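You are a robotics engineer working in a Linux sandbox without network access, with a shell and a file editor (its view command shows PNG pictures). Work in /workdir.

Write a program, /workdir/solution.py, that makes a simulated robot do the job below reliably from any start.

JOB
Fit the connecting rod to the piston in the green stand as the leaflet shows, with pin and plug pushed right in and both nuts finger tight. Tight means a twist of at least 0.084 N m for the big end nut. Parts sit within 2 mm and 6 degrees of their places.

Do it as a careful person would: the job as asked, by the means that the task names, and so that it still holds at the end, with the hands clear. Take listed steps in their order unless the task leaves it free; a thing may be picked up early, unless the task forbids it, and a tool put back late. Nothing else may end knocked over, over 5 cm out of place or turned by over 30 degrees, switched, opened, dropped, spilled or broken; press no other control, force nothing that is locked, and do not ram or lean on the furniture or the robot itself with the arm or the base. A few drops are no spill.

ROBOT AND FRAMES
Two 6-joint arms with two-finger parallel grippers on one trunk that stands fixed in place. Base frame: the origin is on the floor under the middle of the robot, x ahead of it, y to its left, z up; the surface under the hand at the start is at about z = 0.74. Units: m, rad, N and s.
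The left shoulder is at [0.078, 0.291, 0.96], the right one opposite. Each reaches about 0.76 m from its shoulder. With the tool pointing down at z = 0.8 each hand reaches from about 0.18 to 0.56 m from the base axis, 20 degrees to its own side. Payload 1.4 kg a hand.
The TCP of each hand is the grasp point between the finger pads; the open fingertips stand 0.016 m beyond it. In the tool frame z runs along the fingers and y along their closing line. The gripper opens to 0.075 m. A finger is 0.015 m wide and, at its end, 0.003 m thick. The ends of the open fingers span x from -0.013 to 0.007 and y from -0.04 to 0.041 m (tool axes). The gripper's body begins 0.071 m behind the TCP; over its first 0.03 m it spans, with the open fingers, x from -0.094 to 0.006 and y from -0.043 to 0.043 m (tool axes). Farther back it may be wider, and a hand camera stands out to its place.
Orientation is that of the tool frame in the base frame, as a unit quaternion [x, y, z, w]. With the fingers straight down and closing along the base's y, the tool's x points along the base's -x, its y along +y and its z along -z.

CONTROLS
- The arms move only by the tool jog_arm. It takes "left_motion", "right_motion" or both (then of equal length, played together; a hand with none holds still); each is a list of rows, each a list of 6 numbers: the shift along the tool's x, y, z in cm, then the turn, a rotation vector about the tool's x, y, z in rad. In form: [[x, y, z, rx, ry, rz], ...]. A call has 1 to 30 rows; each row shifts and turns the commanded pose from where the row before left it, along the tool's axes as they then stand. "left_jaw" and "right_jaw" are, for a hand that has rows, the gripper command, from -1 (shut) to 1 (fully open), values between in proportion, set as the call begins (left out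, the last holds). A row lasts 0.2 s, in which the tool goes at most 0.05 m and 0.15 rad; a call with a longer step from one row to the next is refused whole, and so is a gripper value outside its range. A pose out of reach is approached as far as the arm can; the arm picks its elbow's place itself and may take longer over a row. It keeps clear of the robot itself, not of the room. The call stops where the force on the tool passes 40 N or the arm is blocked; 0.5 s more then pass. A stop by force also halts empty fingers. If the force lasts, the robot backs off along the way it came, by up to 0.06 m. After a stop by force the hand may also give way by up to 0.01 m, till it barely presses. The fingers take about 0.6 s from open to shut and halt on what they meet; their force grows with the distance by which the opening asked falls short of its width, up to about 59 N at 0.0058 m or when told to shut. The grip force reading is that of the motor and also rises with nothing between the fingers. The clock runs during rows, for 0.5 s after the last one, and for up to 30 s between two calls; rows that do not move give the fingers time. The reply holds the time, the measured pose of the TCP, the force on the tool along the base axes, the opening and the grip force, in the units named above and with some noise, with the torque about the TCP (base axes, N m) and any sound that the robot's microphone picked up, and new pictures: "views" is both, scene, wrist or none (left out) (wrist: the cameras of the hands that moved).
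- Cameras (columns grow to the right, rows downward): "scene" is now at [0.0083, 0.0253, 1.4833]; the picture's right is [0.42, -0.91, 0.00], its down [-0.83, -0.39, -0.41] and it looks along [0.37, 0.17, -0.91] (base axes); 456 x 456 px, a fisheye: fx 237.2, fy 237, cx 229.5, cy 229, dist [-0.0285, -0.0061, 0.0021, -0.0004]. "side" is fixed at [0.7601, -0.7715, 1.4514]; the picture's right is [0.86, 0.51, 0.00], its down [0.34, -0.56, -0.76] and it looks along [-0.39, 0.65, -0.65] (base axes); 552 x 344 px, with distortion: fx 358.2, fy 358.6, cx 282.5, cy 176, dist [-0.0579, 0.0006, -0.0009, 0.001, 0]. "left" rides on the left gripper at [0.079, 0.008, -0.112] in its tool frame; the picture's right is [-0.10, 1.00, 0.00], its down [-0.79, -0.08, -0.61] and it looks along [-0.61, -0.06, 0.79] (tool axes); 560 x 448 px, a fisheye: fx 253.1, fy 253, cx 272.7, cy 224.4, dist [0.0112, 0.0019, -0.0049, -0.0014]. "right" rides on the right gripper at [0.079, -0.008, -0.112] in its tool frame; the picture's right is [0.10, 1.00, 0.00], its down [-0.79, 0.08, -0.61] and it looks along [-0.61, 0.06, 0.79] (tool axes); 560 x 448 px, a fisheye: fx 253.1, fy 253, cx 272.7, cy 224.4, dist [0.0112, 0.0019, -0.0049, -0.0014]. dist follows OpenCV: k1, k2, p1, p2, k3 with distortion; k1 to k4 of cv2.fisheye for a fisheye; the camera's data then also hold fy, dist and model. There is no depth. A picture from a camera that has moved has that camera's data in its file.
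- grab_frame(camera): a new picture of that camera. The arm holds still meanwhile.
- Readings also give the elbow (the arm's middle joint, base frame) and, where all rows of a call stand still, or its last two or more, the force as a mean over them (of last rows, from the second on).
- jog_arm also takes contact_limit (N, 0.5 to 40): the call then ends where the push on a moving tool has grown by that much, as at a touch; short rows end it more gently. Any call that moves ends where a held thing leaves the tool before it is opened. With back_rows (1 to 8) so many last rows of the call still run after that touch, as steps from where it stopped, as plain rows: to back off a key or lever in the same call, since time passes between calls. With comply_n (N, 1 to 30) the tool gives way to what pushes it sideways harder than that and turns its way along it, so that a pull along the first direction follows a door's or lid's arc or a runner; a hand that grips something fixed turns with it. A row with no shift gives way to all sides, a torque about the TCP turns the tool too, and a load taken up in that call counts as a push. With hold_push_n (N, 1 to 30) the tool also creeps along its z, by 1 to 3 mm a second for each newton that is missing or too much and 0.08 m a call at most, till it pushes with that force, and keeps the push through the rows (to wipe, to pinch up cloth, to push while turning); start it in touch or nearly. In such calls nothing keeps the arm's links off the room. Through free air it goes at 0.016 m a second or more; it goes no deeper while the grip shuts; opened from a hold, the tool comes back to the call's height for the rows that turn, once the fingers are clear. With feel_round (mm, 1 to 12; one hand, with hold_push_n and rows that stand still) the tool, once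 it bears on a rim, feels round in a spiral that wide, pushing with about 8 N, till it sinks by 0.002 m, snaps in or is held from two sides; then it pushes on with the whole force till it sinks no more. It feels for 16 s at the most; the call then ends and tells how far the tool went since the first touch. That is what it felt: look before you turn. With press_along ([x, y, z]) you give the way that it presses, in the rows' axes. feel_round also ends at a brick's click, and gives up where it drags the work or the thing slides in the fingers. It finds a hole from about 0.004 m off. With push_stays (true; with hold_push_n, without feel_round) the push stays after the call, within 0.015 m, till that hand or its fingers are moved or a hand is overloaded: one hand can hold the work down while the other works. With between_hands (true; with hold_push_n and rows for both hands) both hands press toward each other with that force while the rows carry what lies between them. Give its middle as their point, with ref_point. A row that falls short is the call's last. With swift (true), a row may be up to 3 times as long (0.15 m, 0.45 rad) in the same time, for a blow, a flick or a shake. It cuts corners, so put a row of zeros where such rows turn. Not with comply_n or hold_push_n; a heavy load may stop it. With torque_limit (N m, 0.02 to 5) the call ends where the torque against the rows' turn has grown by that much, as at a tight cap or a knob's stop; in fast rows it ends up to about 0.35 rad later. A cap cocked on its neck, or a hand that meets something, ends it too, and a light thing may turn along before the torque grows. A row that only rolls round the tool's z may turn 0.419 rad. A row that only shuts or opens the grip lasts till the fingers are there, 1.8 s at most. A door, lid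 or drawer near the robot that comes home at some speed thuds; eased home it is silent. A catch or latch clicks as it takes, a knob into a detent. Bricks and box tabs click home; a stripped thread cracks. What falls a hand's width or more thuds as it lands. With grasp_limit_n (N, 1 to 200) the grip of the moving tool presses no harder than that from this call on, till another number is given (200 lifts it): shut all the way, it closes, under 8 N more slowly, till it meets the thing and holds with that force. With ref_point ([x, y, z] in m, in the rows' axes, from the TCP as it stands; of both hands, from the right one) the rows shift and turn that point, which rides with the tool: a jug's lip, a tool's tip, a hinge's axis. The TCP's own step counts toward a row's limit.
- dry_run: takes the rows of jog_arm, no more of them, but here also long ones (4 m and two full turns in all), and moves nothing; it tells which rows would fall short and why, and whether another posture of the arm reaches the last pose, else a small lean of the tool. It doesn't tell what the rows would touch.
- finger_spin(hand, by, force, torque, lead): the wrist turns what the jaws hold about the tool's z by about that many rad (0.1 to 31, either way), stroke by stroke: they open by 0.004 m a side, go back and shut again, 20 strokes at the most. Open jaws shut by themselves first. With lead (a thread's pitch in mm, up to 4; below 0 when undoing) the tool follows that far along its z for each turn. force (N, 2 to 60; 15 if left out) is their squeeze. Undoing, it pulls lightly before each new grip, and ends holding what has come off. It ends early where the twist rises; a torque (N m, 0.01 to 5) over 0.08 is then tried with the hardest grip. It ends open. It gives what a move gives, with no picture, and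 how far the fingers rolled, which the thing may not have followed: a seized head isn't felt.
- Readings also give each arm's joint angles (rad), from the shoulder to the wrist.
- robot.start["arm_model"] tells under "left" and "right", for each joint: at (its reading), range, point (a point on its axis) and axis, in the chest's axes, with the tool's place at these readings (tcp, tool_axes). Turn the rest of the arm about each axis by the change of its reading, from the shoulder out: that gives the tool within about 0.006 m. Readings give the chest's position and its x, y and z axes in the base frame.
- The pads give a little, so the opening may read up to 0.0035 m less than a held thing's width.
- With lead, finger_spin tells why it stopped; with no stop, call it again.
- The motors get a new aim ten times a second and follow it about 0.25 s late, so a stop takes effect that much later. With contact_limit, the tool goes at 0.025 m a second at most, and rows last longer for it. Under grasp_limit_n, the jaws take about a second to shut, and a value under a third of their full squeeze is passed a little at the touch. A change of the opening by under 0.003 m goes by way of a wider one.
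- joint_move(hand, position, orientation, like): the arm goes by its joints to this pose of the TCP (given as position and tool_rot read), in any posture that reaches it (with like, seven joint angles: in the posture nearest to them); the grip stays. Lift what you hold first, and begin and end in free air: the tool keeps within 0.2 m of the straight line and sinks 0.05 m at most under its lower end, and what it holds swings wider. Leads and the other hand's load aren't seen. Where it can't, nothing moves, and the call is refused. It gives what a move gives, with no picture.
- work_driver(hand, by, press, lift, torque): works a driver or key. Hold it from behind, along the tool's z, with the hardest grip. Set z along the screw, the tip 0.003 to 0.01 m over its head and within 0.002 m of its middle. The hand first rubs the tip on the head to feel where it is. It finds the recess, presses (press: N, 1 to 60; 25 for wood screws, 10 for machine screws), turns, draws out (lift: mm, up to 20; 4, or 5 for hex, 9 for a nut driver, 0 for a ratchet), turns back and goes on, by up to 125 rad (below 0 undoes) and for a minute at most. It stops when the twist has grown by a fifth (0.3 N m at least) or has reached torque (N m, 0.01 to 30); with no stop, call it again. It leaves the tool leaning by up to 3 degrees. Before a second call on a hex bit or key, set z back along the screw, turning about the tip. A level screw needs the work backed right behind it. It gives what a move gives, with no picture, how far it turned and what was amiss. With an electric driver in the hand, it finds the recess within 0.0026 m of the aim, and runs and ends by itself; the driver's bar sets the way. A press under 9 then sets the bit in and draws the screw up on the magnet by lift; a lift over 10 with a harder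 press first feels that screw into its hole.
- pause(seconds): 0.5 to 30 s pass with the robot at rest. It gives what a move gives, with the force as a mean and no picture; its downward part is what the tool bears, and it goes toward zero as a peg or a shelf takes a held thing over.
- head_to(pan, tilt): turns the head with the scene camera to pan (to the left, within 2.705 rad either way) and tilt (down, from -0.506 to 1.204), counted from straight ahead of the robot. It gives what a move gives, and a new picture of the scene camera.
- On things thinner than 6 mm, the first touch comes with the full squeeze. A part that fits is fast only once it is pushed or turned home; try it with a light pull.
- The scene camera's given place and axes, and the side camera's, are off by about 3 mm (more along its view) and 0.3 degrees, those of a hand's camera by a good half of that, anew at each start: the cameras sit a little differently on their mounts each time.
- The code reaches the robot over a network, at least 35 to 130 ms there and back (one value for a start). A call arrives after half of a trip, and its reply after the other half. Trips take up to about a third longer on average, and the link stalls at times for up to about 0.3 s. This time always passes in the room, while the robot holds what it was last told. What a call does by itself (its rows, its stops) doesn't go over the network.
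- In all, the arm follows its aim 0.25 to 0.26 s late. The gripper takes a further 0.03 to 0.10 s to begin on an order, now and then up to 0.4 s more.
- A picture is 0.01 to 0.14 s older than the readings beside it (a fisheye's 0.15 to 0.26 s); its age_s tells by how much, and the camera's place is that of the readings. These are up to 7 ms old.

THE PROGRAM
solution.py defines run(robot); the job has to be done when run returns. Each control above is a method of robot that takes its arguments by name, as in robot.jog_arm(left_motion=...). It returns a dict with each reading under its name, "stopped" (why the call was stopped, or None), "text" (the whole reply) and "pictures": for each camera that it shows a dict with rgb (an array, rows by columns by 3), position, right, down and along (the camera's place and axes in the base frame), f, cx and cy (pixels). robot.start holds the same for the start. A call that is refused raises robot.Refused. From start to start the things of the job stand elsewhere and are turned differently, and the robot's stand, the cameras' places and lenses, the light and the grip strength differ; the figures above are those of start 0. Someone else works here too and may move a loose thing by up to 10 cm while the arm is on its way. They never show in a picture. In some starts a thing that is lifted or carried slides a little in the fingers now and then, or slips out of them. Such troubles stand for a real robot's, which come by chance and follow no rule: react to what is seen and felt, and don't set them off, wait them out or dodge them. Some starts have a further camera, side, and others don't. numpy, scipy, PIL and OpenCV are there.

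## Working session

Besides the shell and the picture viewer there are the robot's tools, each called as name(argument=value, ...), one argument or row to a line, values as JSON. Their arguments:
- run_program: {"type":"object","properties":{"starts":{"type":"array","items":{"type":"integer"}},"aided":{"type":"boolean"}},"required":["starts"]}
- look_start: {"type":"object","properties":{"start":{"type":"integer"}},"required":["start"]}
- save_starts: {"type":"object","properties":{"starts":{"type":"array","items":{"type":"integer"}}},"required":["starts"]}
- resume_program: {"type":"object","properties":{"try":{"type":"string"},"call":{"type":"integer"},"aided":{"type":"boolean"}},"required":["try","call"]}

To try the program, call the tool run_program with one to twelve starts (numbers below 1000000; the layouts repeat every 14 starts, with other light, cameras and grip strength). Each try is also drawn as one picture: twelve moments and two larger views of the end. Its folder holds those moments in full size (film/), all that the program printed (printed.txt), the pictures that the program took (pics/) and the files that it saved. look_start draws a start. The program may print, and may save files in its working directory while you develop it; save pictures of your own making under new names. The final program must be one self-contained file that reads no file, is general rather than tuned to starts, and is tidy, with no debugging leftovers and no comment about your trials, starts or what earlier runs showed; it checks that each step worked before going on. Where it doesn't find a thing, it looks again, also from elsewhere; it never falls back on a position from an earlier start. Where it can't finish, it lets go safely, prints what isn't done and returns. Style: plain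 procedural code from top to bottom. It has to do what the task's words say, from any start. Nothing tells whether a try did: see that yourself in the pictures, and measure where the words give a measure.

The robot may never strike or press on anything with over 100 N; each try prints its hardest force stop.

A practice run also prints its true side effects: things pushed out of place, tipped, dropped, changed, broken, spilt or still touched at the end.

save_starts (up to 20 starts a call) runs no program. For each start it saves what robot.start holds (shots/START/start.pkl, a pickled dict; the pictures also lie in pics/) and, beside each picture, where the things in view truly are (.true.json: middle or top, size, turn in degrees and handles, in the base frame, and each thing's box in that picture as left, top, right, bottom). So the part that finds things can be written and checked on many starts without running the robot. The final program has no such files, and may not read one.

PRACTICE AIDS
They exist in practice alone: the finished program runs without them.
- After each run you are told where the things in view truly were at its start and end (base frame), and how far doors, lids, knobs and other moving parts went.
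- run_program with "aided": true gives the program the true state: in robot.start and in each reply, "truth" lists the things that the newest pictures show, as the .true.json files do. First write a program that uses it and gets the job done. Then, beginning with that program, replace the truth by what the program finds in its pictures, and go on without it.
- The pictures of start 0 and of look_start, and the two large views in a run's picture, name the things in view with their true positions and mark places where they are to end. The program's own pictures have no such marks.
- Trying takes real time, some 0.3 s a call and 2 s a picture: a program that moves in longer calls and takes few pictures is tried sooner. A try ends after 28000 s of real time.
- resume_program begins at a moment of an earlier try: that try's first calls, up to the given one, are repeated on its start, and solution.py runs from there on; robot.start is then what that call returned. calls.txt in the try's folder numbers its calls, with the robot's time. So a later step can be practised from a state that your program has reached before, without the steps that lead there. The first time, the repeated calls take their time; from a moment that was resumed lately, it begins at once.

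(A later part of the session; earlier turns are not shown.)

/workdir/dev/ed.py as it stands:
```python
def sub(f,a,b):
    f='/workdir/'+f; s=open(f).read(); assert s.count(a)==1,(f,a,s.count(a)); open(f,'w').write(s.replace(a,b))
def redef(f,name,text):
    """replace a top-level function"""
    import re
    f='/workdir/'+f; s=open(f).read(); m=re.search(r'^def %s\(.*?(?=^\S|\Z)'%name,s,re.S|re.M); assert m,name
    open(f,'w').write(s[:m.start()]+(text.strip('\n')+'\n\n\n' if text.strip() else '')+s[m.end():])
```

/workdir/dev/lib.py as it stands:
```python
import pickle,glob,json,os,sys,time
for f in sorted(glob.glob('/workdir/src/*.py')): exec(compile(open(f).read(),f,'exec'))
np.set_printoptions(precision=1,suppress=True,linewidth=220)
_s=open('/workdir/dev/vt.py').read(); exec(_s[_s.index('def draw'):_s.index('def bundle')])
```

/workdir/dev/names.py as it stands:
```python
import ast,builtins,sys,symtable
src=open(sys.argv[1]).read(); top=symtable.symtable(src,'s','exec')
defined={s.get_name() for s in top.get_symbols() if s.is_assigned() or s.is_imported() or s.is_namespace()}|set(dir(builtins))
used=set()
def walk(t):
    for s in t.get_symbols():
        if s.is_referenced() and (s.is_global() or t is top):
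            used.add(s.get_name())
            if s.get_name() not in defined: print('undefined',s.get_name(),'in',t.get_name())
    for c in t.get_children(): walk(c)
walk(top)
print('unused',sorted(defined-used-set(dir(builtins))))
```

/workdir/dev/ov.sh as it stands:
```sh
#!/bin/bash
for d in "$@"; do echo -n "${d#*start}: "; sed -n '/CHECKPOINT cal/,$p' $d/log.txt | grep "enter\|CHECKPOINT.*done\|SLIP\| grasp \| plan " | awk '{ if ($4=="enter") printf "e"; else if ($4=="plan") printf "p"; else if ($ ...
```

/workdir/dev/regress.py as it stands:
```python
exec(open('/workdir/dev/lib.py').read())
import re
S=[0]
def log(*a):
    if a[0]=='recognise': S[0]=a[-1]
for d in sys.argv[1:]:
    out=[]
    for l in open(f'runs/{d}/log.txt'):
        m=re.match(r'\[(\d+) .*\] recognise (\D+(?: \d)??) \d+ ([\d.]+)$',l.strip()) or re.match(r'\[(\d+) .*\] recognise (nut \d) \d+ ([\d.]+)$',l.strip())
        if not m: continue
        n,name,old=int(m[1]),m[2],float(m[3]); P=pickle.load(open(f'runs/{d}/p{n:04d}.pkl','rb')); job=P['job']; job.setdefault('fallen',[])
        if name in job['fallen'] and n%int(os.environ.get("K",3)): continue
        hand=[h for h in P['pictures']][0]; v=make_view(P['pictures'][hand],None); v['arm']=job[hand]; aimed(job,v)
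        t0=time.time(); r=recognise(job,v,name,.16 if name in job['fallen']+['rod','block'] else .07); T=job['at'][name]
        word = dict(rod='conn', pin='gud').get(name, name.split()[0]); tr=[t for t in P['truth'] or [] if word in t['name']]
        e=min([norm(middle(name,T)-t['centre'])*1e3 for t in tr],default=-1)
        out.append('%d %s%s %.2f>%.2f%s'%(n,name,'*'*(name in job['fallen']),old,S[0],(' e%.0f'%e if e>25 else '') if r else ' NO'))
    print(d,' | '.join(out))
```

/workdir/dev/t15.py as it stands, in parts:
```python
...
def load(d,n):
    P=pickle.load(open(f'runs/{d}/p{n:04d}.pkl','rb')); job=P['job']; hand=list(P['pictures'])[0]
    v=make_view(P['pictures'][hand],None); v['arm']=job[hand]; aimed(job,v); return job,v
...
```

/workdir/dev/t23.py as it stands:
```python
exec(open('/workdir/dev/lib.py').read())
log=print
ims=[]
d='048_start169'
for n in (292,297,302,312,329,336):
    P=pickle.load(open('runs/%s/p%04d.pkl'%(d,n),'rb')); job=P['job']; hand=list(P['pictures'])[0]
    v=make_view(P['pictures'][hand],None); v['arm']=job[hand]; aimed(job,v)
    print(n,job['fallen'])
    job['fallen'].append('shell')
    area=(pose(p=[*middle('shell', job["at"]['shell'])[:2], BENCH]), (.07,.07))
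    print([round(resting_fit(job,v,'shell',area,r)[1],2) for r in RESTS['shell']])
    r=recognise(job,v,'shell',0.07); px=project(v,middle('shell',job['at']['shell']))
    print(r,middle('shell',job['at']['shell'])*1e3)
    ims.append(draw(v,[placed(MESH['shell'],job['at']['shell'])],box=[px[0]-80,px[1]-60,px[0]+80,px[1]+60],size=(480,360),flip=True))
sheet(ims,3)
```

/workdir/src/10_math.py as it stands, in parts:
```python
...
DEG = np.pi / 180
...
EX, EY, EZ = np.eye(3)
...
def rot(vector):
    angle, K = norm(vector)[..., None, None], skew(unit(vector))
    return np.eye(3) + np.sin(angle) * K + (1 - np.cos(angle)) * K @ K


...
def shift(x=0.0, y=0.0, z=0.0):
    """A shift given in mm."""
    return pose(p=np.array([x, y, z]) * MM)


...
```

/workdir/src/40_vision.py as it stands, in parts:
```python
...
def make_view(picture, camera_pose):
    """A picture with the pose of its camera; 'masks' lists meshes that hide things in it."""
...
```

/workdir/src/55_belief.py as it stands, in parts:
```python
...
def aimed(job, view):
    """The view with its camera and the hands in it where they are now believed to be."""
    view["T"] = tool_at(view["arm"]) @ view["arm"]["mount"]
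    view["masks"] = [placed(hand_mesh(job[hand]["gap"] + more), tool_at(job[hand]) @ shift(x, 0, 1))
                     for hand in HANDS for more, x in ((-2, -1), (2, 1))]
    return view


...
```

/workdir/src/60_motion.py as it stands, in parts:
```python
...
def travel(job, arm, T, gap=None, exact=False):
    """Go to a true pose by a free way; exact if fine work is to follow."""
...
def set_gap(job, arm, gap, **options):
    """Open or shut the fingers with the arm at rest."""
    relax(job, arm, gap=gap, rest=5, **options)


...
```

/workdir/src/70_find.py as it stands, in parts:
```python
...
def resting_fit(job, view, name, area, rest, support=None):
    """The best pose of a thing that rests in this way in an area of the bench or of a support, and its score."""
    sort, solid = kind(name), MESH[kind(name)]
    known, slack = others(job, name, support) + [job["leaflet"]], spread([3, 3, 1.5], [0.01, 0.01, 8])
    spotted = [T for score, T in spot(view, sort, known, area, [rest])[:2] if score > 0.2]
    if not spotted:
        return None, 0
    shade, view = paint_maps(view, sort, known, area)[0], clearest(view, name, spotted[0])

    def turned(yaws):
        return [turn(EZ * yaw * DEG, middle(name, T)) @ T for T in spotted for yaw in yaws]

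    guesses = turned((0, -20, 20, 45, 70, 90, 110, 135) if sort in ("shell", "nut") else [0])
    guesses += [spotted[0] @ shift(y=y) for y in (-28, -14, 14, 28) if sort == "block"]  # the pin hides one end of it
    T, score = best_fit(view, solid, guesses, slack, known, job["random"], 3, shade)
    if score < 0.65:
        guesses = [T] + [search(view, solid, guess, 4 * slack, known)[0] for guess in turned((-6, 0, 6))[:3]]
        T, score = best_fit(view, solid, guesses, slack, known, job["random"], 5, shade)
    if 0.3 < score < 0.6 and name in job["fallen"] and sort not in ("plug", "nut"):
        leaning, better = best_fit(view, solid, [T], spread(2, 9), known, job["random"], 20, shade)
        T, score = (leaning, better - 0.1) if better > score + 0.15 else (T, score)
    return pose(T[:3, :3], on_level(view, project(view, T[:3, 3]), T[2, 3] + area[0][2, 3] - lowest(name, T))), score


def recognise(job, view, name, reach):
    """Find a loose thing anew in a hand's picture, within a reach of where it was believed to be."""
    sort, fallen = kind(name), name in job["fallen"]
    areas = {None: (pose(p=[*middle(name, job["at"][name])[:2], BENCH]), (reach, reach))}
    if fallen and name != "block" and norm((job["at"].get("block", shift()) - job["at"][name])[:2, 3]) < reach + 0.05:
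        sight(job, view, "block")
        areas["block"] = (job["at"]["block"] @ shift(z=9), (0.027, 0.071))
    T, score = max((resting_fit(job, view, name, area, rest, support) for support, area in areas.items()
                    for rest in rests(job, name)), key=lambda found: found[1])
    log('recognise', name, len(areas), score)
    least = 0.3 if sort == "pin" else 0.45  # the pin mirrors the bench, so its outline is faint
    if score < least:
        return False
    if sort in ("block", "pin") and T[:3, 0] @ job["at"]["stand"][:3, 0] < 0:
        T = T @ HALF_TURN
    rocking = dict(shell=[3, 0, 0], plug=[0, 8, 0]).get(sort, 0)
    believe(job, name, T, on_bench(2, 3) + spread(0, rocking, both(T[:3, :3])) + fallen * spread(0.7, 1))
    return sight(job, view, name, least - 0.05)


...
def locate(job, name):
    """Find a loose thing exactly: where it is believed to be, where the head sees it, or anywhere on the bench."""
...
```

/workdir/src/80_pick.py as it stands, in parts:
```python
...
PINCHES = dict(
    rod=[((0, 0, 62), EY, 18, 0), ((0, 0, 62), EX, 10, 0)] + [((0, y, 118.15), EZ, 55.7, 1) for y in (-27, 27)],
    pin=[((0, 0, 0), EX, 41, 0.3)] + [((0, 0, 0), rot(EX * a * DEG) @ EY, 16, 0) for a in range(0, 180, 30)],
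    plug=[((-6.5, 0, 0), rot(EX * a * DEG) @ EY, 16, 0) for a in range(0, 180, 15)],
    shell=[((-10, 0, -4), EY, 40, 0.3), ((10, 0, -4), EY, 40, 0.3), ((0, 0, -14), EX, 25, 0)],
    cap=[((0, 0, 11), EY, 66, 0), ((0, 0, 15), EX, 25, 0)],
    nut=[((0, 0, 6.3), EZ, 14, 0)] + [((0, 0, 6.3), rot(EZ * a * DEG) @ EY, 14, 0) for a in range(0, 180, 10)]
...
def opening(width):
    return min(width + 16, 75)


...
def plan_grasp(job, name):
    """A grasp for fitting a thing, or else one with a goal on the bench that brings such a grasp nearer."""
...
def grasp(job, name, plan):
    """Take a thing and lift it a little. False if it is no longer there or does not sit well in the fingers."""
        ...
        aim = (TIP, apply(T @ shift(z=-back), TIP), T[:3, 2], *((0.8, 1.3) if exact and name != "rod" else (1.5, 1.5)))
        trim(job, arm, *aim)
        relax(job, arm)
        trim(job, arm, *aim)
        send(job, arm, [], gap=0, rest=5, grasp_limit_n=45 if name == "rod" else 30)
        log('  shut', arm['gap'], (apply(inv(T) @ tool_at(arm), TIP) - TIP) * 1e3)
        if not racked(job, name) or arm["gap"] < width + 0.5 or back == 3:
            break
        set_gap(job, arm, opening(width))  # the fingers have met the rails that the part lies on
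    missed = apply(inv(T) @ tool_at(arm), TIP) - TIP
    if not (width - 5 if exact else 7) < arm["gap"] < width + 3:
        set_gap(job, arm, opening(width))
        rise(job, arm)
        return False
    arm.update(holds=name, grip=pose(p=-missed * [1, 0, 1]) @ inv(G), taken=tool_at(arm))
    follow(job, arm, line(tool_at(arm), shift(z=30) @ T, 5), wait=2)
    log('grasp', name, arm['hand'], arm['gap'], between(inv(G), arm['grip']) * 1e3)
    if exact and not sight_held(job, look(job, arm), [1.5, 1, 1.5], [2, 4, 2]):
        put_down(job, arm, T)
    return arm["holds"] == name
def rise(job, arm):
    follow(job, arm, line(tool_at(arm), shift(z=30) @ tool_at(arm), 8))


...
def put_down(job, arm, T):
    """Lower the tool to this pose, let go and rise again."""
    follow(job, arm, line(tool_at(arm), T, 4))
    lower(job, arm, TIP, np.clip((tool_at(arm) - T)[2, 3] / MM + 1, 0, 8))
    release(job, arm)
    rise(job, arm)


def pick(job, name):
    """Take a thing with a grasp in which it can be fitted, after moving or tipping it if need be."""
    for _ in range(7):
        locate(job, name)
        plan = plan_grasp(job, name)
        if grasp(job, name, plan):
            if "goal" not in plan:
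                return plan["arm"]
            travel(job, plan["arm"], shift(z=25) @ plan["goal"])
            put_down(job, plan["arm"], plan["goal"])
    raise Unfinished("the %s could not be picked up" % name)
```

```bash
cd /workdir && python3 - <<'E'
exec(open('dev/ed.py').read())
sub('src/70_find.py',"dict(shell=[3, 0, 0], plug=[0, 8, 0])","dict(shell=[8, 0, 0], plug=[0, 8, 0])")
sub('src/70_find.py','''    guesses = turned((0, -20, 20, 45, 70, 90, 110, 135) if sort in ("shell", "nut") else [0])''','''    guesses = turned(np.arange(0, max(rest[1], 180), 22.5) if sort in ("shell", "nut") else [0])''')
sub('src/80_pick.py','''        set_gap(job, arm, opening(width))
        rise(job, arm)
        return False''','''        set_gap(job, arm, opening(width))
        rise(job, arm)
        job["fallen"].append(name)
        return False''')
sub('src/80_pick.py','''    for _ in range(7):
        locate(job, name)
        plan = plan_grasp(job, name)
        if grasp(job, name, plan):
            if "goal" not in plan:
                return plan["arm"]
            travel(job, plan["arm"], shift(z=25) @ plan["goal"])
            put_down(job, plan["arm"], plan["goal"])
''','''    misses = 0
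    for _ in range(7):
        locate(job, name)
        plan = plan_grasp(job, name)
        if not grasp(job, name, plan):
            misses += 1
        elif "goal" in plan:
            travel(job, plan["arm"], shift(z=25) @ plan["goal"])
            put_down(job, plan["arm"], plan["goal"])
        else:
            return plan["arm"]
        if misses > 1:
            job["fallen"].append(name)  # it may not lie the usual way up
''')
E
cat >> dev/t23.py <<'E'
P=pickle.load(open('runs/%s/p%04d.pkl'%(d,297),'rb')); job=P['job']; hand=list(P['pictures'])[0]
v=make_view(P['pictures'][hand],None); v['arm']=job[hand]; aimed(job,v); job['fallen'].append('shell'); recognise(job,v,'shell',0.07)
for i in range(4):
    try: plan_grasp(job,'shell')
    except Unfinished as e: print(e)
E
python3 dev/t23.py; dev/ov.sh runs/048_*
```

```text
292 []
[np.float32(0.61), np.float32(0.44), np.float32(0.65)]
recognise shell 1 0.65470135
True [655.8  40.1 750.1]
297 []
[np.float32(0.53), np.float32(0.95), np.float32(0.5)]
recognise shell 1 0.9636492
True [647.8  44.5 752.4]
302 []
[np.float32(0.54), np.float32(0.92), np.float32(0.66)]
recognise shell 1 0.9186982
True [648.3  42.8 752.4]
312 []
[np.float32(0.64), np.float32(0.78), np.float32(0.62)]
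recognise shell 1 0.87459683
True [647.7  44.4 752.3]
329 []
[np.float32(0.54), np.float32(0.81), np.float32(0.53)]
recognise shell 1 0.82278895
True [648.1  44.  752.5]
336 []
[np.float32(0.42), np.float32(0.62), np.float32(0.19)]
recognise shell 1 0.58570135
True [653.6  54.5 752.5]
recognise shell 1 0.95016515
no hand can take the shell from where it lies to its place
no hand can take the shell from where it lies to its place
no hand can take the shell from where it lies to its place
no hand can take the shell from where it lies to its place
165: GGee rod(108) Ge pin(155) Geee plug(223) GGe shell(270) Gp!p!Ge cap(353) Ge nut1(511)  plug(530) Ge nut2(678)  plug(696) 
166: GGee rod(104) Ge pin(150) Gee plug(207) Ge shell(236) Ge cap(264) Ge nut1(415)  plug(435) Ge nut2(587)  plug(603) 
167: G!Gee rod(116) Ge pin(163) pGee plug(231) Ge shell(266) Ge cap(299) Ge nut1(451)  plug(477) Ge nut2(640)  plug(662) 
168: GGee rod(103) Ge pin(155) Gee plug(213) Ge shell(240) Ge cap(273) Ge nut1(434)  plug(450) Gee nut2(610)  plug(625) 
169: GGee rod(110) pGe pin(194) Gee plug(258) ppppppp (lan) ppppppppppppppppppppppppppppppppppp
170: GGee rod(107) Geee pin(199) Gee plug(265) GGe shell(323) Ge cap(356) Ge nut1(507)  plug(530) Gee nut2(712)  plug(734) 
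171: GGee rod(98) p!pG!Ge pin(187) Gee plug(242) Ge shell(270) Ge cap(300) Gee nut1(450)  plug(464) Ge nut2(611)  plug(629) 
172: Geeeee rod(118) Ge pin(165) Gee plug(221) GGe shell(261) G!Ge cap(310) GGe nut1(481)  plug(501) Ge nut2(653)  plug(668) 
173: GGee rod(101) Ge pin(151) Gee plug(213) Ge shell(241) Ge cap(282) Ge nut1(443)  plug(465) Ge nut2(617)  plug(633) 
174: GGee rod(105) Ge pin(152) Gee plug(206) Ge shell(233) Ge cap(263) Ge nut1(422)  plug(441) Ge nut2(585)  plug(601) 
175: GGee rod(103) Ge pin(151) Gee plug(207) Ge shell(233) Ge cap(265) GGe nut1(431)  plug(445) Ge nut2(648)  plug(665) 
176: Gp!Gee rod(119) Ge pin(177) Gee plug(237) GGe shell(284) Ge cap(312) GGe nut1(487)  plug(503) Ge nut2(662)  plug(679) 
```

```bash
cd /workdir && cat > dev/t25.py <<'E'
exec(open('/workdir/dev/lib.py').read())
log=print
d='048_start169'
P=pickle.load(open('runs/%s/p%04d.pkl'%(d,297),'rb')); job=P['job']; hand=list(P['pictures'])[0]
v=make_view(P['pictures'][hand],None); v['arm']=job[hand]; aimed(job,v); job['fallen'].append('shell'); recognise(job,v,'shell',0.07)
base=list(PINCHES['shell']); print(job['at']['shell'])
for angles in ((-25,25),(-40,40),(-50,50),(-60,60)):
    PINCHES['shell']=base+[((x,0,-7),rot(EX*a*DEG)@EY,36,1) for a in angles for x in (-6,6)]
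    for i in range(2):
        try: plan_grasp(job,'shell')
        except Unfinished as e: print(angles,e)
E
python3 dev/t25.py
```

```text
recognise shell 1 0.95016515
[[ 0.  -0.2  1.   0.7]
 [-0.  -1.  -0.2  0. ]
 [ 1.  -0.  -0.   0.8]
 [ 0.   0.   0.   1. ]]
(-25, 25) no hand can take the shell from where it lies to its place
(-25, 25) no hand can take the shell from where it lies to its place
plan shell left 5.0 [-0.3  1.   0.2  0.3] []
plan shell left 5.0 [-0.3  0.9  0.3  0.3] []
plan shell left 4.6 [ 0.1  1.  -0.1  0.3] []
plan shell left 4.6 [-0.2  1.   0.2  0.3] []
plan shell left 5.2 [-0.1  1.   0.2  0.3] []
plan shell left 5.2 [-0.1  1.   0.1  0.3] []
```

```bash
cd /workdir && python3 - <<'E'
exec(open('dev/ed.py').read())
sub('src/80_pick.py','''    shell=[((-10, 0, -4), EY, 40, 0.3), ((10, 0, -4), EY, 40, 0.3), ((0, 0, -14), EX, 25, 0)],''','''    shell=[((-10, 0, -4), EY, 40, 0.3), ((10, 0, -4), EY, 40, 0.3), ((0, 0, -14), EX, 25, 0)]
    + [((x, 0, -7), rot(EX * a * DEG) @ EY, 36, 1) for x in (-6, 6) for a in (-40, 40)],''')
E
cat src/10_math.py src/20_mesh.py src/50_arm.py; cat dev/final.sh
```

```text
import itertools

import cv2
import numpy as np
from scipy.spatial.transform import Rotation

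HANDS = ("left", "right")
MM = 0.001
DEG = np.pi / 180
BENCH = 0.74
EX, EY, EZ = np.eye(3)
TIP = 13.8 * MM * EZ  # the middle of the fingertips, in the tool's frame
CORNER = np.array([-6.5, 0, 15.5]) * MM  # their corner that leads when the tool leans
STEEL, COPPER, GREEN, BLACK, CREAM, UNSEEN = range(6)


# ---------------------------------------------------------------- poses

def unit(v):
    v = np.asarray(v, float)
    return v / (np.linalg.norm(v, axis=-1, keepdims=True) + 1e-12)


def norm(v):
    return np.linalg.norm(v, axis=-1)


def bearing(point, origin=np.zeros(3)):
    return np.arctan2(point[1] - origin[1], point[0] - origin[0])


def skew(v):
    return np.cross(np.eye(3), np.asarray(v, float)[..., None, :])


def rot(vector):
    angle, K = norm(vector)[..., None, None], skew(unit(vector))
    return np.eye(3) + np.sin(angle) * K + (1 - np.cos(angle)) * K @ K


def rotvec(R):
    return Rotation.from_matrix(R).as_rotvec()


def pose(R=np.eye(3), p=(0, 0, 0)):
    T = np.zeros(np.broadcast_shapes(np.shape(R)[:-2], np.shape(p)[:-1]) + (4, 4))
    T[..., :3, :3], T[..., :3, 3], T[..., 3, 3] = R, p, 1
    return T


def shift(x=0.0, y=0.0, z=0.0):
    """A shift given in mm."""
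    return pose(p=np.array([x, y, z]) * MM)


def turn(vector, about=np.zeros(3)):
    R = rot(vector)
    return pose(R, about - R @ about)


def inv(T):
    return pose(T[:3, :3].T, -T[:3, :3].T @ T[:3, 3])


def apply(T, points):
    return np.asarray(points) @ T[:3, :3].T + T[:3, 3]


def square(M):
    """The rotation nearest to M."""
    u, _, vt = np.linalg.svd(M)
    return u @ vt


def nudge(T, d):
    """T shifted by d[:3] and turned by d[3:] about its own origin, both in base axes."""
    return pose(rot(d[..., 3:]) @ T[..., :3, :3], T[..., :3, 3] + d[..., :3])


def between(A, B):
    """The d for which nudge(A, d) is B."""
    return np.r_[B[:3, 3] - A[:3, 3], rotvec(B[:3, :3] @ A[:3, :3].T)]


def carried(lever):
    """Takes a nudge about one point to the same nudge told about a point that lies a lever away."""
    A = np.zeros(lever.shape[:-1] + (6, 6)) + np.eye(6)
    A[..., :3, 3:] = -skew(lever)
    return A


def both(R):
    """A rotation that acts on both halves of a nudge."""
    return np.block([[R, 0 * R], [0 * R, R]])


def spread(mm, degrees, through=np.eye(6)):
    """Covariance of a nudge, from its usual sizes along and about the axes."""
    root = through * np.r_[np.ones(3) * mm * MM, np.ones(3) * degrees * DEG]
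    return root @ root.T


def tool_axes(heading, lean, roll=0.0):
    """Fingers that lean from straight down toward a heading; the camera trails below them."""
    return rot(EZ * heading) @ rot(-EY * lean) @ np.diag([-1.0, 1, -1]) @ rot(EZ * roll)


# ---------------------------------------------------------------- meshes

def loft(rings, paint, closed=False):
    """A solid whose skin runs through a row of equal polygons (mm): its triangles and its edges."""
    rings = np.asarray(rings, float) * MM
    n, m = rings.shape[:2]
    corners = rings.reshape(-1, 3)
    faces = [[i * m + j, i * m + (j + 1) % m, (i + 1) % n * m + (j + 1) % m, (i + 1) % n * m + j]
             for i in range(n if closed else n - 1) for j in range(m)]
    if not closed:
        faces += [list(range(m))[::-1], list(range((n - 1) * m, n * m))]
    owner = np.array([k for k, f in enumerate(faces) for _ in f[2:]])
    tri = corners[[[f[0], f[i], f[i + 1]] for f in faces for i in range(1, len(f) - 1)]]
    area = np.cross(tri[:, 1] - tri[:, 0], tri[:, 2] - tri[:, 0]) * np.sign(np.linalg.det(tri).sum())
    normal = np.zeros((len(faces), 3))
    np.add.at(normal, owner, area / MM ** 2)
    normal = unit(normal)
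    sides = {}
    for k, f in enumerate(faces):
        for a, b in zip(f, f[1:] + f[:1]):
            sides.setdefault((min(a, b), max(a, b)), []).append(k)
    return dict(tri=tri, normal=normal[owner], sign=np.sign((area * normal[owner]).sum(1)),
                tri_paint=np.full(len(tri), paint), edge=corners[list(sides)],
                flanks=normal[list(sides.values())], paint=np.full(len(sides), paint))


def join(*solids):
    return {key: np.concatenate([s[key] for s in solids]) for key in solids[0]}


def placed(solid, T):
    return dict(solid, tri=apply(T, solid["tri"]), edge=apply(T, solid["edge"]),
                normal=solid["normal"] @ T[:3, :3].T, flanks=solid["flanks"] @ T[:3, :3].T)


def plate(outline, x0, x1, paint):
    """An outline in y and z, drawn out along x."""
    return loft([[(x, y, z) for y, z in outline] for x in (x0, x1)], paint)


def cuboid(x, y, z, paint):
    return plate([(y[0], z[0]), (y[1], z[0]), (y[1], z[1]), (y[0], z[1])], *x, paint)


def round_z(profile, paint, at=(0, 0), n=24):
    """A profile in radius and z, turned about an upright axis."""
    return loft([[(at[0] + r * np.cos(a), at[1] + r * np.sin(a), z) for r, z in profile]
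                 for a in np.arange(n) * 2 * np.pi / n], paint, closed=True)


def round_x(profile, paint, half=0):
    """A profile in radius and x, turned about x: all round, or its upper (1) or lower (-1) half."""
    angles = np.linspace(0, half * np.pi, 17) if half else np.arange(24) * np.pi / 12
    return loft([[(x, r * np.cos(a), r * np.sin(a)) for r, x in profile] for a in angles], paint, closed=not half)


def tube(inner, outer, start, end):
    return [(inner, start), (outer, start), (outer, end), (inner, end)]


def hexagon(flats, z0, z1, paint, at=(0, 0), phase=0.0):
    r = flats / np.sqrt(3)
    return loft([[(at[0] + r * np.cos(a), at[1] + r * np.sin(a), z) for a in phase + np.arange(6) * np.pi / 3]
                 for z in (z0, z1)], paint)


def mirrored(half):
    return half + [(-y, z) for y, z in half[::-1]]


# ---------------------------------------------------------------- the arms' geometry

# What an arm's joint angles may be off by, as usual value and spread: per joint a part that wanders as it turns,
# an offset, a scale and an offset that shows only in its play; then a nudge of the hand and one of the whole arm.
ERROR_MEAN = np.r_[np.zeros(13), 2, 2.5, np.zeros(21)] * 1e-3
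ERROR_SPREAD = np.r_[0.5, 0.4, 0.6, 1, 1, 1, 20, 20, 20, 35, 35, 45, [2] * 6, [0.7] * 6,
                     [1.5] * 3, [4] * 3, [7] * 3, [20] * 3] * 1e-3

# Per joint: N m for each rad that the motor trails its command, rad of flex for each N m, rad of play, rad by which
# it comes to rest to either side of its aim, and rad by which it sinks during a long move.
STIFFNESS = np.array([80, 80, 80, 10, 10, 10])
FLEX = np.array([1.3, 0.9, 0.5, 4, 3, 2]) * 1e-3
PLAY = np.array([2.4, 2.4, 2.4, 3, 2.8, 1.6]) * 1e-3
JITTER = np.array([4, 3, 5, 4, 3, 4]) * 1e-3
SAG = np.array([0, 3, 3, 0, 0, 0]) * 1e-3
MOTORS = [0, 1, 3, 4, 5, 6]
WEIGHT = dict(rod=3.0, cap=1.4)


def make_arm(start, hand):
    """Link lengths and joint limits, with the joints counted alike on both arms."""
    model = start["arm_model"][hand]
    point = np.array(model["point"])[MOTORS] + start["chest position"]
    axis = np.array(model["axis"])[MOTORS]
    tool = pose(square(np.array(model["tool_axes"]).T), np.add(model["tcp"], start["chest position"]))
    wrist = point[4] + axis[4] * ((point[5] - point[4]) @ axis[4])
    arm = dict(hand=hand, base=np.r_[point[0, :2], point[1, 2]], wrist=apply(inv(tool), wrist),
               links=[norm((point[1] - point[0])[:2]), norm(point[2] - point[1]), norm(point[3] - point[2]),
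                      norm(wrist - point[3])], limits=np.zeros((6, 2)))
    q = ideal_joints(arm, tool)[0]
    sense = np.sign((skeleton(arm, q)[2] * axis).sum(1))
    room = np.array(model["range"])[MOTORS] - np.array(model["at"])[MOTORS, None]
    arm["limits"] = np.sort(q[:, None] + sense[:, None] * room, axis=1)
    arm["limits"][2, 0] = 0.2
    arm.update(q=q, sense=sense, zeros=[], error=ERROR_MEAN.copy(), friction=np.zeros((2, 6)), holds=None,
               command=read_pose(start, hand))
    return arm


def skeleton(arm, q):
    """Tool poses as read, joint places and joint axes, for joint angles of any leading shape."""
    q = np.asarray(q)[..., None]
    out = np.cos(q[..., 0, :]) * EX + np.sin(q[..., 0, :]) * EY
    side = np.cross(EZ, out)
    places = [arm["base"] + 0 * out, arm["base"] + arm["links"][0] * out]
    for i in (1, 2, 3):
        pitch = q[..., 1:i + 1, :].sum(-2)
        link = np.sin(pitch) * out + np.cos(pitch) * EZ
        places.append(places[-1] + arm["links"][i] * link)
    under = np.cross(side, link)
    z = np.cos(q[..., 4, :]) * link - np.sin(q[..., 4, :]) * side
    x = np.cos(q[..., 5, :]) * under + np.sin(q[..., 5, :]) * np.cross(z, under)
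    R = np.stack([x, np.cross(z, x), z], -1)
    return (pose(R, places[-1] - R @ arm["wrist"]), np.stack(places + places[-1:], -2),
            np.stack([EZ + 0 * out, side, side, side, under, z], -2))


def ideal_joints(arm, T):
    """Joint angles for tool poses as read, and the angle to spare at the nearest limit (below 0: out of reach)."""
    inset, upper, fore, last = arm["links"]
    wrist = T[..., :3, 3] + T[..., :3, :3] @ arm["wrist"] - arm["base"]
    out = unit(wrist * [1, 1, 0])
    side = np.cross(EZ, out)
    x, z = T[..., :3, 0], T[..., :3, 2]
    swing = np.arcsin(np.clip(-(z * side).sum(-1), -1, 1))
    pitch = np.pi - np.arctan2((z * out).sum(-1), -z[..., 2])
    under = np.cos(pitch)[..., None] * out - np.sin(pitch)[..., None] * EZ
    roll = np.arctan2((x * np.cross(z, under)).sum(-1), (x * under).sum(-1))
    r = norm(wrist[..., :2]) - inset - last * np.sin(pitch)
    h = wrist[..., 2] - last * np.cos(pitch)
    stretch = (r * r + h * h - upper ** 2 - fore ** 2) / (2 * upper * fore)
    elbow = np.arccos(np.clip(stretch, -1, 1))
    lift = np.arctan2(r, h) - np.arctan2(fore * np.sin(elbow), upper + fore * np.cos(elbow))
    q = np.stack([np.arctan2(out[..., 1], out[..., 0]), lift, elbow, pitch - lift - elbow, swing, roll], -1)
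    return q, np.minimum(q - arm["limits"][:, 0], arm["limits"][:, 1] - q).min(-1)


def statics(arm, q):
    """The tool's pose as read, how each joint nudges it, and the torque of the arm's weight on each joint."""
    T, places, axes = skeleton(arm, q)
    rates = np.concatenate([np.cross(axes, T[..., None, :3, 3] - places), axes], -1).swapaxes(-1, -2)
    grip = T[..., None, :3, :] @ [-0.04, 0, -0.08, 1]
    centres = np.concatenate([(places[..., :5, :] + places[..., 1:, :]) / 2, grip], -2)
    borne = np.triu(np.ones((6, 6))) * [0, 14.7, 9.8, 4.4, 3.4, 5.9]
    moment = borne @ centres - borne.sum(1)[:, None] * places
    return T, rates, (np.cross(moment, -EZ) * axes).sum(-1)


def error_rates(arm, q):
    """The ideal tool pose, and how each of the arm's errors nudges the true one away from it."""
    T, rates, _ = statics(arm, q)
    factors = [np.ones(6), np.ones(6), q - [0, 0.8, 1.2, 0.5, 0, 0], arm["slack"]]
    return T, np.concatenate([*(rates * f[..., None, :] for f in factors), both(T[..., :3, :3]),
                              carried(T[..., :3, 3] - arm["base"])], -1)


def tool_at(arm, q=None):
    """The true pose of the tool, now or at other joint angles."""
    T, rates = error_rates(arm, arm["q"] if q is None else q)
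    return nudge(T, rates @ arm["error"])


def joints_for(arm, T):
    """The joint angles at which the tool truly has these poses, and the angle to spare."""
    q, spare = ideal_joints(arm, T)
    for _ in range(3):
        q, spare = ideal_joints(arm, nudge(T, -error_rates(arm, q)[1] @ arm["error"]))
    return q, spare


def windup(arm, q, lag):
    """How far motors that trail their commands by a lag run ahead of their joints, and how slack their gears are."""
    torque = STIFFNESS * lag - 1.3 * statics(arm, q)[2]
    taken = np.tanh(torque / 0.2)
    return FLEX * torque + PLAY * taken, 1 - taken ** 2


def command_for(arm, q, way, torque=0.0):
    """The tool pose to command for joint angles, allowing for the friction of each joint's way, load and torque."""
    _, rates, weight = statics(arm, q)
    band = np.array([5, 6, 10, 10, 9.5, 10.5]) + np.array([0, 1.8, 0.9, 6.4, 10, 0]) * np.abs(weight)
    band = band + np.where(way > 0, *arm["friction"])
    torque = torque + WEIGHT.get(arm["holds"], 0) * rates[..., 2, :]
    lag = (band * way + [0, -1.5, -2.5, 0, 0, 0]) * 1e-3 + (torque + 0.12 * np.abs(torque) * way) / STIFFNESS
    return skeleton(arm, np.clip(q + lag + windup(arm, q, lag)[0], *(arm["limits"] + [0.01, -0.01]).T))[0]


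#!/bin/bash
cd /workdir; cat src/*.py | grep -v "^ *log(\|^ *checkpoint(" | python3 -c "import sys;print(sys.stdin.read().rstrip())" > solution.py; python3 -c "import ast;ast.parse(open('solution.py').read())" && wc -l solution.py; python3 dev/names.py solution.py; awk 'length>120{print FILENAME": "FNR": "length}' solution.py
```

```bash
cd /workdir && time python3 dev/regress.py 048_start165 048_start170 048_start172 048_start175 2>&1 | cut -c1-900
```

```text
048_start165 55 rod 0.73>0.73 | 77 rod 0.93>0.93 | 111 block 1.00>1.00 | 157 block 0.94>0.94 | 225 shell 0.99>0.99 | 244 shell 1.06>1.06 | 272 cap 0.78>0.78 | 291 cap 1.00>1.00 | 309 cap* 0.99>0.99 | 327 cap* 0.98>0.98 | 355 nut 1 0.84>0.84 | 532 nut 2 0.98>0.98
048_start170 57 rod 0.94>0.94 | 76 rod 0.94>0.94 | 111 block 0.96>0.96 | 201 block 0.91>0.91 | 268 shell 1.05>1.05 | 294 shell 1.04>1.04 | 326 cap 0.84>0.84 | 359 nut 1 0.80>0.80 | 532 nut 2 0.81>0.81
048_start172 58 rod 0.93>0.93 | 121 block 0.96>0.96 | 168 block 0.93>0.93 | 224 shell 1.00>1.01 | 239 shell 1.05>1.06 | 264 cap 0.72>0.72 | 282 cap* 0.95>0.95 | 312 nut 1 0.80>0.80 | 345 nut 1 0.83>0.82 | 504 nut 2 0.80>0.80
048_start175 56 rod 0.93>0.93 | 72 rod 0.94>0.94 | 106 block 0.92>0.92 | 154 block 0.92>0.92 | 210 shell 0.95>0.95 | 235 cap 0.92>0.92 | 268 nut 1 0.79>0.79 | 285 nut 1 0.82>0.82 | 448 nut 2 0.78>0.79
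real	1m19.486s
user	1m25.258s
sys	0m0.725s
```

```bash
cd /workdir && dev/final.sh && grep -n "log(\|truth\|traceback\|checkpoint\|open(" solution.py; cp solution.py old/final_049.py; cp -r src old/src_049
```

```text
2078 solution.py
unused ['run']
553:    r, g, b = np.moveaxis(np.log(cv2.GaussianBlur(view["image"], (0, 0), 0.6) + 6), -1, 0)
868:    warm = np.log((view["image"][..., 0] + 6) / (view["image"][..., 2] + 6))
1269:    cost = norm(sight_line - unit(direction)) + 1.5 * np.log(away / distance) + 0.1 * norm(q[:, 4:])
1857:    colours = np.log(lookup(view["image"], pixels) + 6)
```

run_program(
  starts=[177,178,179,180,181,182,183,184,185,186,187,188],
  aided=false,
)

```text
start 177: the program ran to its end; ended at 1574 s after 705 calls; force stops 0; side effects: none; picture: runs/049_start177/film.png
truly, at the start (base frame, m): connecting rod middle [0.668, 0.229, 0.749], turned -100.0 degrees; gudgeon pin middle [0.347, -0.01, 0.758], turned -74.0 degrees; pin plug middle [0.361, -0.053, 0.758], turned -74.0 degrees; bearing shell middle [0.484, -0.006, 0.75], turned -88.0 degrees; rod cap middle [0.454, 0.188, 0.752], turned -21.0 degrees; big end nut middle [0.523, -0.089, 0.746], turned -86.0 degrees; big end nut middle [0.521, -0.161, 0.746], turned -56.0 degrees
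truly, at the end (base frame, m): connecting rod middle [0.57, 0.1, 0.852], turned 90.0 degrees; gudgeon pin middle [0.571, 0.1, 0.786], turned -90.0 degrees; pin plug middle [0.551, 0.1, 0.786], turned -90.0 degrees; bearing shell middle [0.57, 0.1, 0.881], turned -90.0 degrees; rod cap middle [0.57, 0.1, 0.903], turned 91.0 degrees; big end nut middle [0.57, 0.074, 0.921], turned -77.0 degrees
Trying again: the cap slipped out of the fingers.
All parts are fitted.

start 178: the program ran to its end; ended at 1655 s after 756 calls; force stops 0; side effects: none; picture: runs/049_start178/film.png
truly, at the start (base frame, m): connecting rod middle [0.459, 0.091, 0.749], turned -107.0 degrees; gudgeon pin middle [0.407, -0.115, 0.758], turned -79.0 degrees; pin plug middle [0.418, -0.159, 0.758], turned -79.0 degrees; bearing shell middle [0.539, -0.11, 0.75], turned -47.0 degrees; rod cap middle [0.54, 0.319, 0.752], turned -155.0 degrees; big end nut middle [0.62, -0.187, 0.746], turned 132.0 degrees; big end nut middle [0.556, -0.237, 0.746], turned -108.0 degrees; pin block middle [0.417, -0.163, 0.747], turned -79.0 degrees; engine piston middle [0.62, -0.05, 0.781], turned -90.0 degrees
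truly, at the end (base frame, m): connecting rod middle [0.621, -0.05, 0.852], turned 90.0 degrees; gudgeon pin middle [0.621, -0.05, 0.786], turned -90.0 degrees; pin plug middle [0.601, -0.05, 0.786], turned -90.0 degrees; bearing shell middle [0.62, -0.05, 0.881], turned -90.0 degrees; rod cap middle [0.621, -0.05, 0.903], turned 91.0 degrees; big end nut middle [0.62, -0.076, 0.921], turned 85.0 degrees; big end nut middle [0.62, -0.024, 0.921], turned -146.0 degrees
All parts are fitted.

start 179: the program ran to its end; ended at 1458 s after 682 calls; force stops 0; side effects: none; picture: runs/049_start179/film.png
truly, at the start (base frame, m): connecting rod middle [0.543, 0.168, 0.749], turned -82.0 degrees; gudgeon pin middle [0.41, -0.054, 0.758], turned -70.0 degrees; pin plug middle [0.427, -0.095, 0.758], turned -70.0 degrees; bearing shell middle [0.55, -0.166, 0.75], turned 14.0 degrees; rod cap middle [0.689, 0.225, 0.752], turned 160.0 degrees; big end nut middle [0.638, -0.143, 0.746], turned 31.0 degrees; big end nut middle [0.517, -0.16, 0.746], turned 56.0 degrees
truly, at the end (base frame, m): connecting rod middle [0.57, 0.0, 0.852], turned 90.0 degrees; gudgeon pin middle [0.571, 0.0, 0.786], turned -90.0 degrees; pin plug middle [0.551, 0.0, 0.786], turned -90.0 degrees; bearing shell middle [0.57, 0.0, 0.881], turned 90.0 degrees; rod cap middle [0.571, 0.0, 0.903], turned 90.0 degrees; big end nut middle [0.57, 0.026, 0.921], turned -20.0 degrees; big end nut middle [0.57, -0.026, 0.921], turned 35.0 degrees
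All parts are fitted.

start 180: the program ran to its end; ended at 1411 s after 628 calls; force stops 0; side effects: none; picture: runs/049_start180/film.png
truly, at the start (base frame, m): connecting rod middle [0.551, 0.184, 0.749], turned -114.0 degrees; gudgeon pin middle [0.533, -0.217, 0.758], turned -107.0 degrees; pin plug middle [0.521, -0.261, 0.758], turned -107.0 degrees; bearing shell middle [0.415, -0.068, 0.75], turned -116.0 degrees; rod cap middle [0.404, 0.123, 0.752], turned 48.0 degrees; big end nut middle [0.56, -0.156, 0.746], turned 80.0 degrees; big end nut middle [0.598, -0.167, 0.746], turned 117.0 degrees; pin block middle [0.519, -0.265, 0.747], turned -107.0 degrees; engine piston middle [0.57, 0.0, 0.781], turned -90.0 degrees
truly, at the end (base frame, m): connecting rod middle [0.57, 0.0, 0.852], turned 90.0 degrees; gudgeon pin middle [0.571, 0.0, 0.786], turned -90.0 degrees; pin plug middle [0.551, 0.0, 0.786], turned -91.0 degrees; bearing shell middle [0.57, 0.0, 0.881], turned -90.0 degrees; rod cap middle [0.571, 0.0, 0.903], turned 91.0 degrees; big end nut middle [0.57, 0.026, 0.921], turned 96.0 degrees; big end nut middle [0.57, -0.026, 0.921], turned 94.0 degrees
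All parts are fitted.

start 181: the program ran to its end; ended at 1385 s after 611 calls; force stops 0; side effects: none; picture: runs/049_start181/film.png
truly, at the start (base frame, m): connecting rod middle [0.623, 0.21, 0.749], turned -65.0 degrees; gudgeon pin middle [0.445, -0.099, 0.758], turned -122.0 degrees; pin plug middle [0.422, -0.138, 0.758], turned -122.0 degrees; bearing shell middle [0.625, -0.162, 0.75], turned -13.0 degrees; rod cap middle [0.4, 0.241, 0.752], turned 17.0 degrees; big end nut middle [0.516, -0.149, 0.746], turned -162.0 degrees; big end nut middle [0.523, -0.211, 0.746], turned -138.0 degrees; engine piston middle [0.57, 0.0, 0.781], turned -90.0 degrees; pin block middle [0.418, -0.141, 0.747], turned -122.0 degrees
truly, at the end (base frame, m): connecting rod middle [0.57, 0.0, 0.852], turned 90.0 degrees; gudgeon pin middle [0.571, 0.0, 0.786], turned -90.0 degrees; pin plug middle [0.551, 0.0, 0.786], turned -90.0 degrees; bearing shell middle [0.57, 0.0, 0.881], turned -90.0 degrees; rod cap middle [0.57, 0.0, 0.903], turned 91.0 degrees; big end nut middle [0.57, -0.026, 0.921], turned 150.0 degrees; big end nut middle [0.57, 0.026, 0.921], turned -144.0 degrees
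All parts are fitted.

start 182: the program ran to its end; ended at 1453 s after 658 calls; force stops 0; side effects: none; picture: runs/049_start182/film.png
truly, at the start (base frame, m): connecting rod middle [0.432, 0.104, 0.749], turned -76.0 degrees; gudgeon pin middle [0.45, -0.119, 0.758], turned -76.0 degrees; pin plug middle [0.462, -0.163, 0.758], turned -76.0 degrees; bearing shell middle [0.437, -0.025, 0.75], turned 27.0 degrees; rod cap middle [0.402, 0.307, 0.752], turned -13.0 degrees; big end nut middle [0.645, -0.196, 0.746], turned 20.0 degrees; big end nut middle [0.617, -0.313, 0.746], turned 2.0 degrees; engine piston middle [0.57, 0.0, 0.781], turned -90.0 degrees; pin block middle [0.462, -0.167, 0.747], turned -76.0 degrees
truly, at the end (base frame, m): connecting rod middle [0.57, 0.0, 0.852], turned 90.0 degrees; gudgeon pin middle [0.571, 0.0, 0.786], turned -90.0 degrees; pin plug middle [0.551, 0.0, 0.786], turned -92.0 degrees; bearing shell middle [0.57, 0.0, 0.881], turned 90.0 degrees; rod cap middle [0.57, 0.0, 0.903], turned -89.0 degrees; big end nut middle [0.57, -0.026, 0.921], turned -29.0 degrees; big end nut middle [0.57, 0.026, 0.921], turned -23.0 degrees
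All parts are fitted.

start 183: the program ran to its end; ended at 1843 s after 757 calls; force stops 0; side effects: none; picture: runs/049_start183/film.png
truly, at the start (base frame, m): connecting rod middle [0.581, 0.2, 0.749], turned -121.0 degrees; gudgeon pin middle [0.436, -0.129, 0.758], turned -91.0 degrees; pin plug middle [0.437, -0.174, 0.758], turned -91.0 degrees; bearing shell middle [0.626, 0.074, 0.75], turned 19.0 degrees; rod cap middle [0.429, -0.03, 0.752], turned 163.0 degrees; big end nut middle [0.684, -0.016, 0.746], turned 102.0 degrees; big end nut middle [0.504, -0.106, 0.746], turned -47.0 degrees; pin block middle [0.435, -0.179, 0.747], turned -91.0 degrees; engine piston middle [0.57, 0.0, 0.781], turned -90.0 degrees
truly, at the end (base frame, m): connecting rod middle [0.57, 0.0, 0.852], turned 90.0 degrees; gudgeon pin middle [0.571, 0.0, 0.786], turned -90.0 degrees; pin plug middle [0.551, 0.0, 0.786], turned -91.0 degrees; bearing shell middle [0.57, 0.0, 0.881], turned 90.0 degrees; rod cap middle [0.57, 0.0, 0.903], turned 90.0 degrees; big end nut middle [0.57, -0.026, 0.921], turned 91.0 degrees; big end nut middle [0.57, 0.026, 0.921], turned -84.0 degrees
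Trying again: the rod slipped out of the fingers.
Trying again: the cap was not found.
All parts are fitted.

start 184: the program ran to its end; ended at 1841 s after 946 calls; force stops 0; side effects: none; picture: runs/049_start184/film.png
truly, at the start (base frame, m): connecting rod middle [0.411, 0.254, 0.749], turned -76.0 degrees; gudgeon pin middle [0.365, -0.002, 0.758], turned -65.0 degrees; pin plug middle [0.385, -0.043, 0.758], turned -65.0 degrees; bearing shell middle [0.309, 0.02, 0.75], turned -62.0 degrees; rod cap middle [0.493, 0.14, 0.752], turned 133.0 degrees; big end nut middle [0.551, -0.01, 0.746], turned -55.0 degrees; big end nut middle [0.621, -0.073, 0.746], turned 149.0 degrees; pin block middle [0.386, -0.047, 0.747], turned -65.0 degrees; engine piston middle [0.57, 0.1, 0.781], turned -90.0 degrees
truly, at the end (base frame, m): connecting rod middle [0.57, 0.1, 0.852], turned 89.0 degrees; gudgeon pin middle [0.571, 0.1, 0.786], turned -92.0 degrees; pin plug middle [0.551, 0.101, 0.786], turned -90.0 degrees; bearing shell middle [0.57, 0.1, 0.881], turned -91.0 degrees; rod cap middle [0.57, 0.1, 0.903], turned 89.0 degrees; big end nut middle [0.58, -0.099, 0.746], turned -59.0 degrees; big end nut middle [0.622, -0.071, 0.746], turned 149.0 degrees
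Trying again: the plug could not be picked up.
Trying again: the plug slipped out of the fingers.
Trying again: the right arm does not reach.
Trying again: the right arm does not reach.
Trying again: the right arm does not reach.
Trying again: the right arm does not reach.
Trying again: the right arm does not reach.
Trying again: the right arm does not reach.
Trying again: the right arm does not reach.
Stopped: the nut 1 would not go home. Not fitted: nut 1, nut 2.

start 185: the program ran to its end; ended at 1378 s after 612 calls; force stops 0; side effects: none; picture: runs/049_start185/film.png
truly, at the start (base frame, m): connecting rod middle [0.7, -0.204, 0.749], turned -167.0 degrees; gudgeon pin middle [0.424, -0.385, 0.758], turned -151.0 degrees; pin plug middle [0.385, -0.408, 0.758], turned -151.0 degrees; bearing shell middle [0.489, -0.236, 0.75], turned 116.0 degrees; rod cap middle [0.523, -0.075, 0.752], turned -8.0 degrees; big end nut middle [0.576, -0.457, 0.746], turned -133.0 degrees; big end nut middle [0.506, -0.475, 0.746], turned 134.0 degrees; pin block middle [0.381, -0.409, 0.747], turned -151.0 degrees; engine piston middle [0.545, -0.332, 0.781], turned -135.0 degrees
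truly, at the end (base frame, m): connecting rod middle [0.545, -0.333, 0.852], turned 45.0 degrees; gudgeon pin middle [0.545, -0.333, 0.786], turned -135.0 degrees; pin plug middle [0.531, -0.319, 0.786], turned -137.0 degrees; bearing shell middle [0.545, -0.332, 0.881], turned 45.0 degrees; rod cap middle [0.545, -0.333, 0.903], turned -134.0 degrees; big end nut middle [0.527, -0.351, 0.921], turned 175.0 degrees; big end nut middle [0.563, -0.314, 0.921], turned 62.0 degrees; pin block middle [0.381, -0.409, 0.747], turned -151.0 degrees; leaflet middle [0.482, -0.719, 0.873], turned -131.0 degrees; engine piston middle [0.545, -0.333, 0.781], turned -135.0 degrees
Trying again: the pin slipped out of the fingers.
All parts are fitted.

start 186: the program ran to its end; ended at 1608 s after 696 calls; force stops 0; side effects: none; picture: runs/049_start186/film.png
truly, at the start (base frame, m): connecting rod middle [0.368, 0.232, 0.749], turned -36.0 degrees; gudgeon pin middle [0.422, 0.086, 0.758], turned -33.0 degrees; pin plug middle [0.461, 0.062, 0.758], turned -33.0 degrees; bearing shell middle [0.482, 0.218, 0.75], turned 20.0 degrees; rod cap middle [0.572, 0.408, 0.752], turned -13.0 degrees; big end nut middle [0.719, 0.22, 0.746], turned 84.0 degrees; big end nut middle [0.683, 0.078, 0.746], turned -76.0 degrees; pin block middle [0.464, 0.059, 0.747], turned -33.0 degrees; engine piston middle [0.544, 0.262, 0.781], turned -45.0 degrees
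truly, at the end (base frame, m): connecting rod middle [0.545, 0.262, 0.852], turned 135.0 degrees; gudgeon pin middle [0.545, 0.262, 0.786], turned -45.0 degrees; pin plug middle [0.531, 0.248, 0.786], turned -45.0 degrees; bearing shell middle [0.544, 0.262, 0.881], turned 135.0 degrees; rod cap middle [0.545, 0.262, 0.903], turned 136.0 degrees; big end nut middle [0.526, 0.28, 0.921], turned -175.0 degrees; big end nut middle [0.563, 0.244, 0.921], turned -121.0 degrees
Trying again: the cap slipped out of the fingers.
Trying again: the cap slipped out of the fingers.
Trying again: the nut 1 slipped out of the fingers.
All parts are fitted.

start 187: the program ran to its end; ended at 1516 s after 720 calls; force stops 0; side effects: none; picture: runs/049_start187/film.png
truly, at the start (base frame, m): connecting rod middle [0.53, 0.142, 0.749], turned -72.0 degrees; gudgeon pin middle [0.436, -0.085, 0.758], turned -87.0 degrees; pin plug middle [0.44, -0.13, 0.758], turned -87.0 degrees; bearing shell middle [0.423, -0.322, 0.75], turned -19.0 degrees; rod cap middle [0.59, 0.316, 0.752], turned -42.0 degrees; big end nut middle [0.644, -0.079, 0.746], turned -97.0 degrees; big end nut middle [0.493, -0.285, 0.746], turned -155.0 degrees; pin block middle [0.439, -0.134, 0.747], turned -87.0 degrees; engine piston middle [0.57, 0.0, 0.781], turned -90.0 degrees
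truly, at the end (base frame, m): connecting rod middle [0.57, 0.0, 0.852], turned 90.0 degrees; gudgeon pin middle [0.571, 0.0, 0.786], turned -90.0 degrees; pin plug middle [0.551, 0.0, 0.786], turned -90.0 degrees; bearing shell middle [0.57, 0.0, 0.881], turned -90.0 degrees; rod cap middle [0.571, 0.0, 0.903], turned -90.0 degrees; big end nut middle [0.57, -0.026, 0.921], turned -146.0 degrees; big end nut middle [0.57, 0.026, 0.921], turned -141.0 degrees
All parts are fitted.

start 188: the program ran to its end; ended at 2487 s after 1087 calls; force stops 0; side effects: none; picture: runs/049_start188/film.png
truly, at the start (base frame, m): connecting rod middle [0.565, 0.215, 0.749], turned -83.0 degrees; gudgeon pin middle [0.475, -0.112, 0.758], turned -64.0 degrees; pin plug middle [0.496, -0.152, 0.758], turned -64.0 degrees; bearing shell middle [0.515, -0.25, 0.75], turned 51.0 degrees; rod cap middle [0.469, 0.036, 0.752], turned 44.0 degrees; big end nut middle [0.58, -0.169, 0.746], turned -106.0 degrees; big end nut middle [0.629, -0.317, 0.746], turned 149.0 degrees; engine piston middle [0.57, 0.0, 0.781], turned -90.0 degrees; pin block middle [0.497, -0.156, 0.747], turned -64.0 degrees
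truly, at the end (base frame, m): connecting rod middle [0.57, 0.0, 0.852], turned 90.0 degrees; gudgeon pin middle [0.571, 0.0, 0.786], turned 90.0 degrees; pin plug middle [0.551, 0.0, 0.786], turned -90.0 degrees; bearing shell middle [0.57, 0.0, 0.881], turned 90.0 degrees; rod cap middle [0.571, 0.0, 0.903], turned 90.0 degrees; big end nut middle [0.57, -0.026, 0.921], turned -149.0 degrees; big end nut middle [0.57, 0.026, 0.921], turned 160.0 degrees
Trying again: the pin slipped out of the fingers.
Trying again: the pin could not be picked up.
Trying again: the pin could not be picked up.
Trying again: the pin could not be picked up.
Trying again: the pin could not be picked up.
Trying again: the pin slipped out of the fingers.
All parts are fitted.
```

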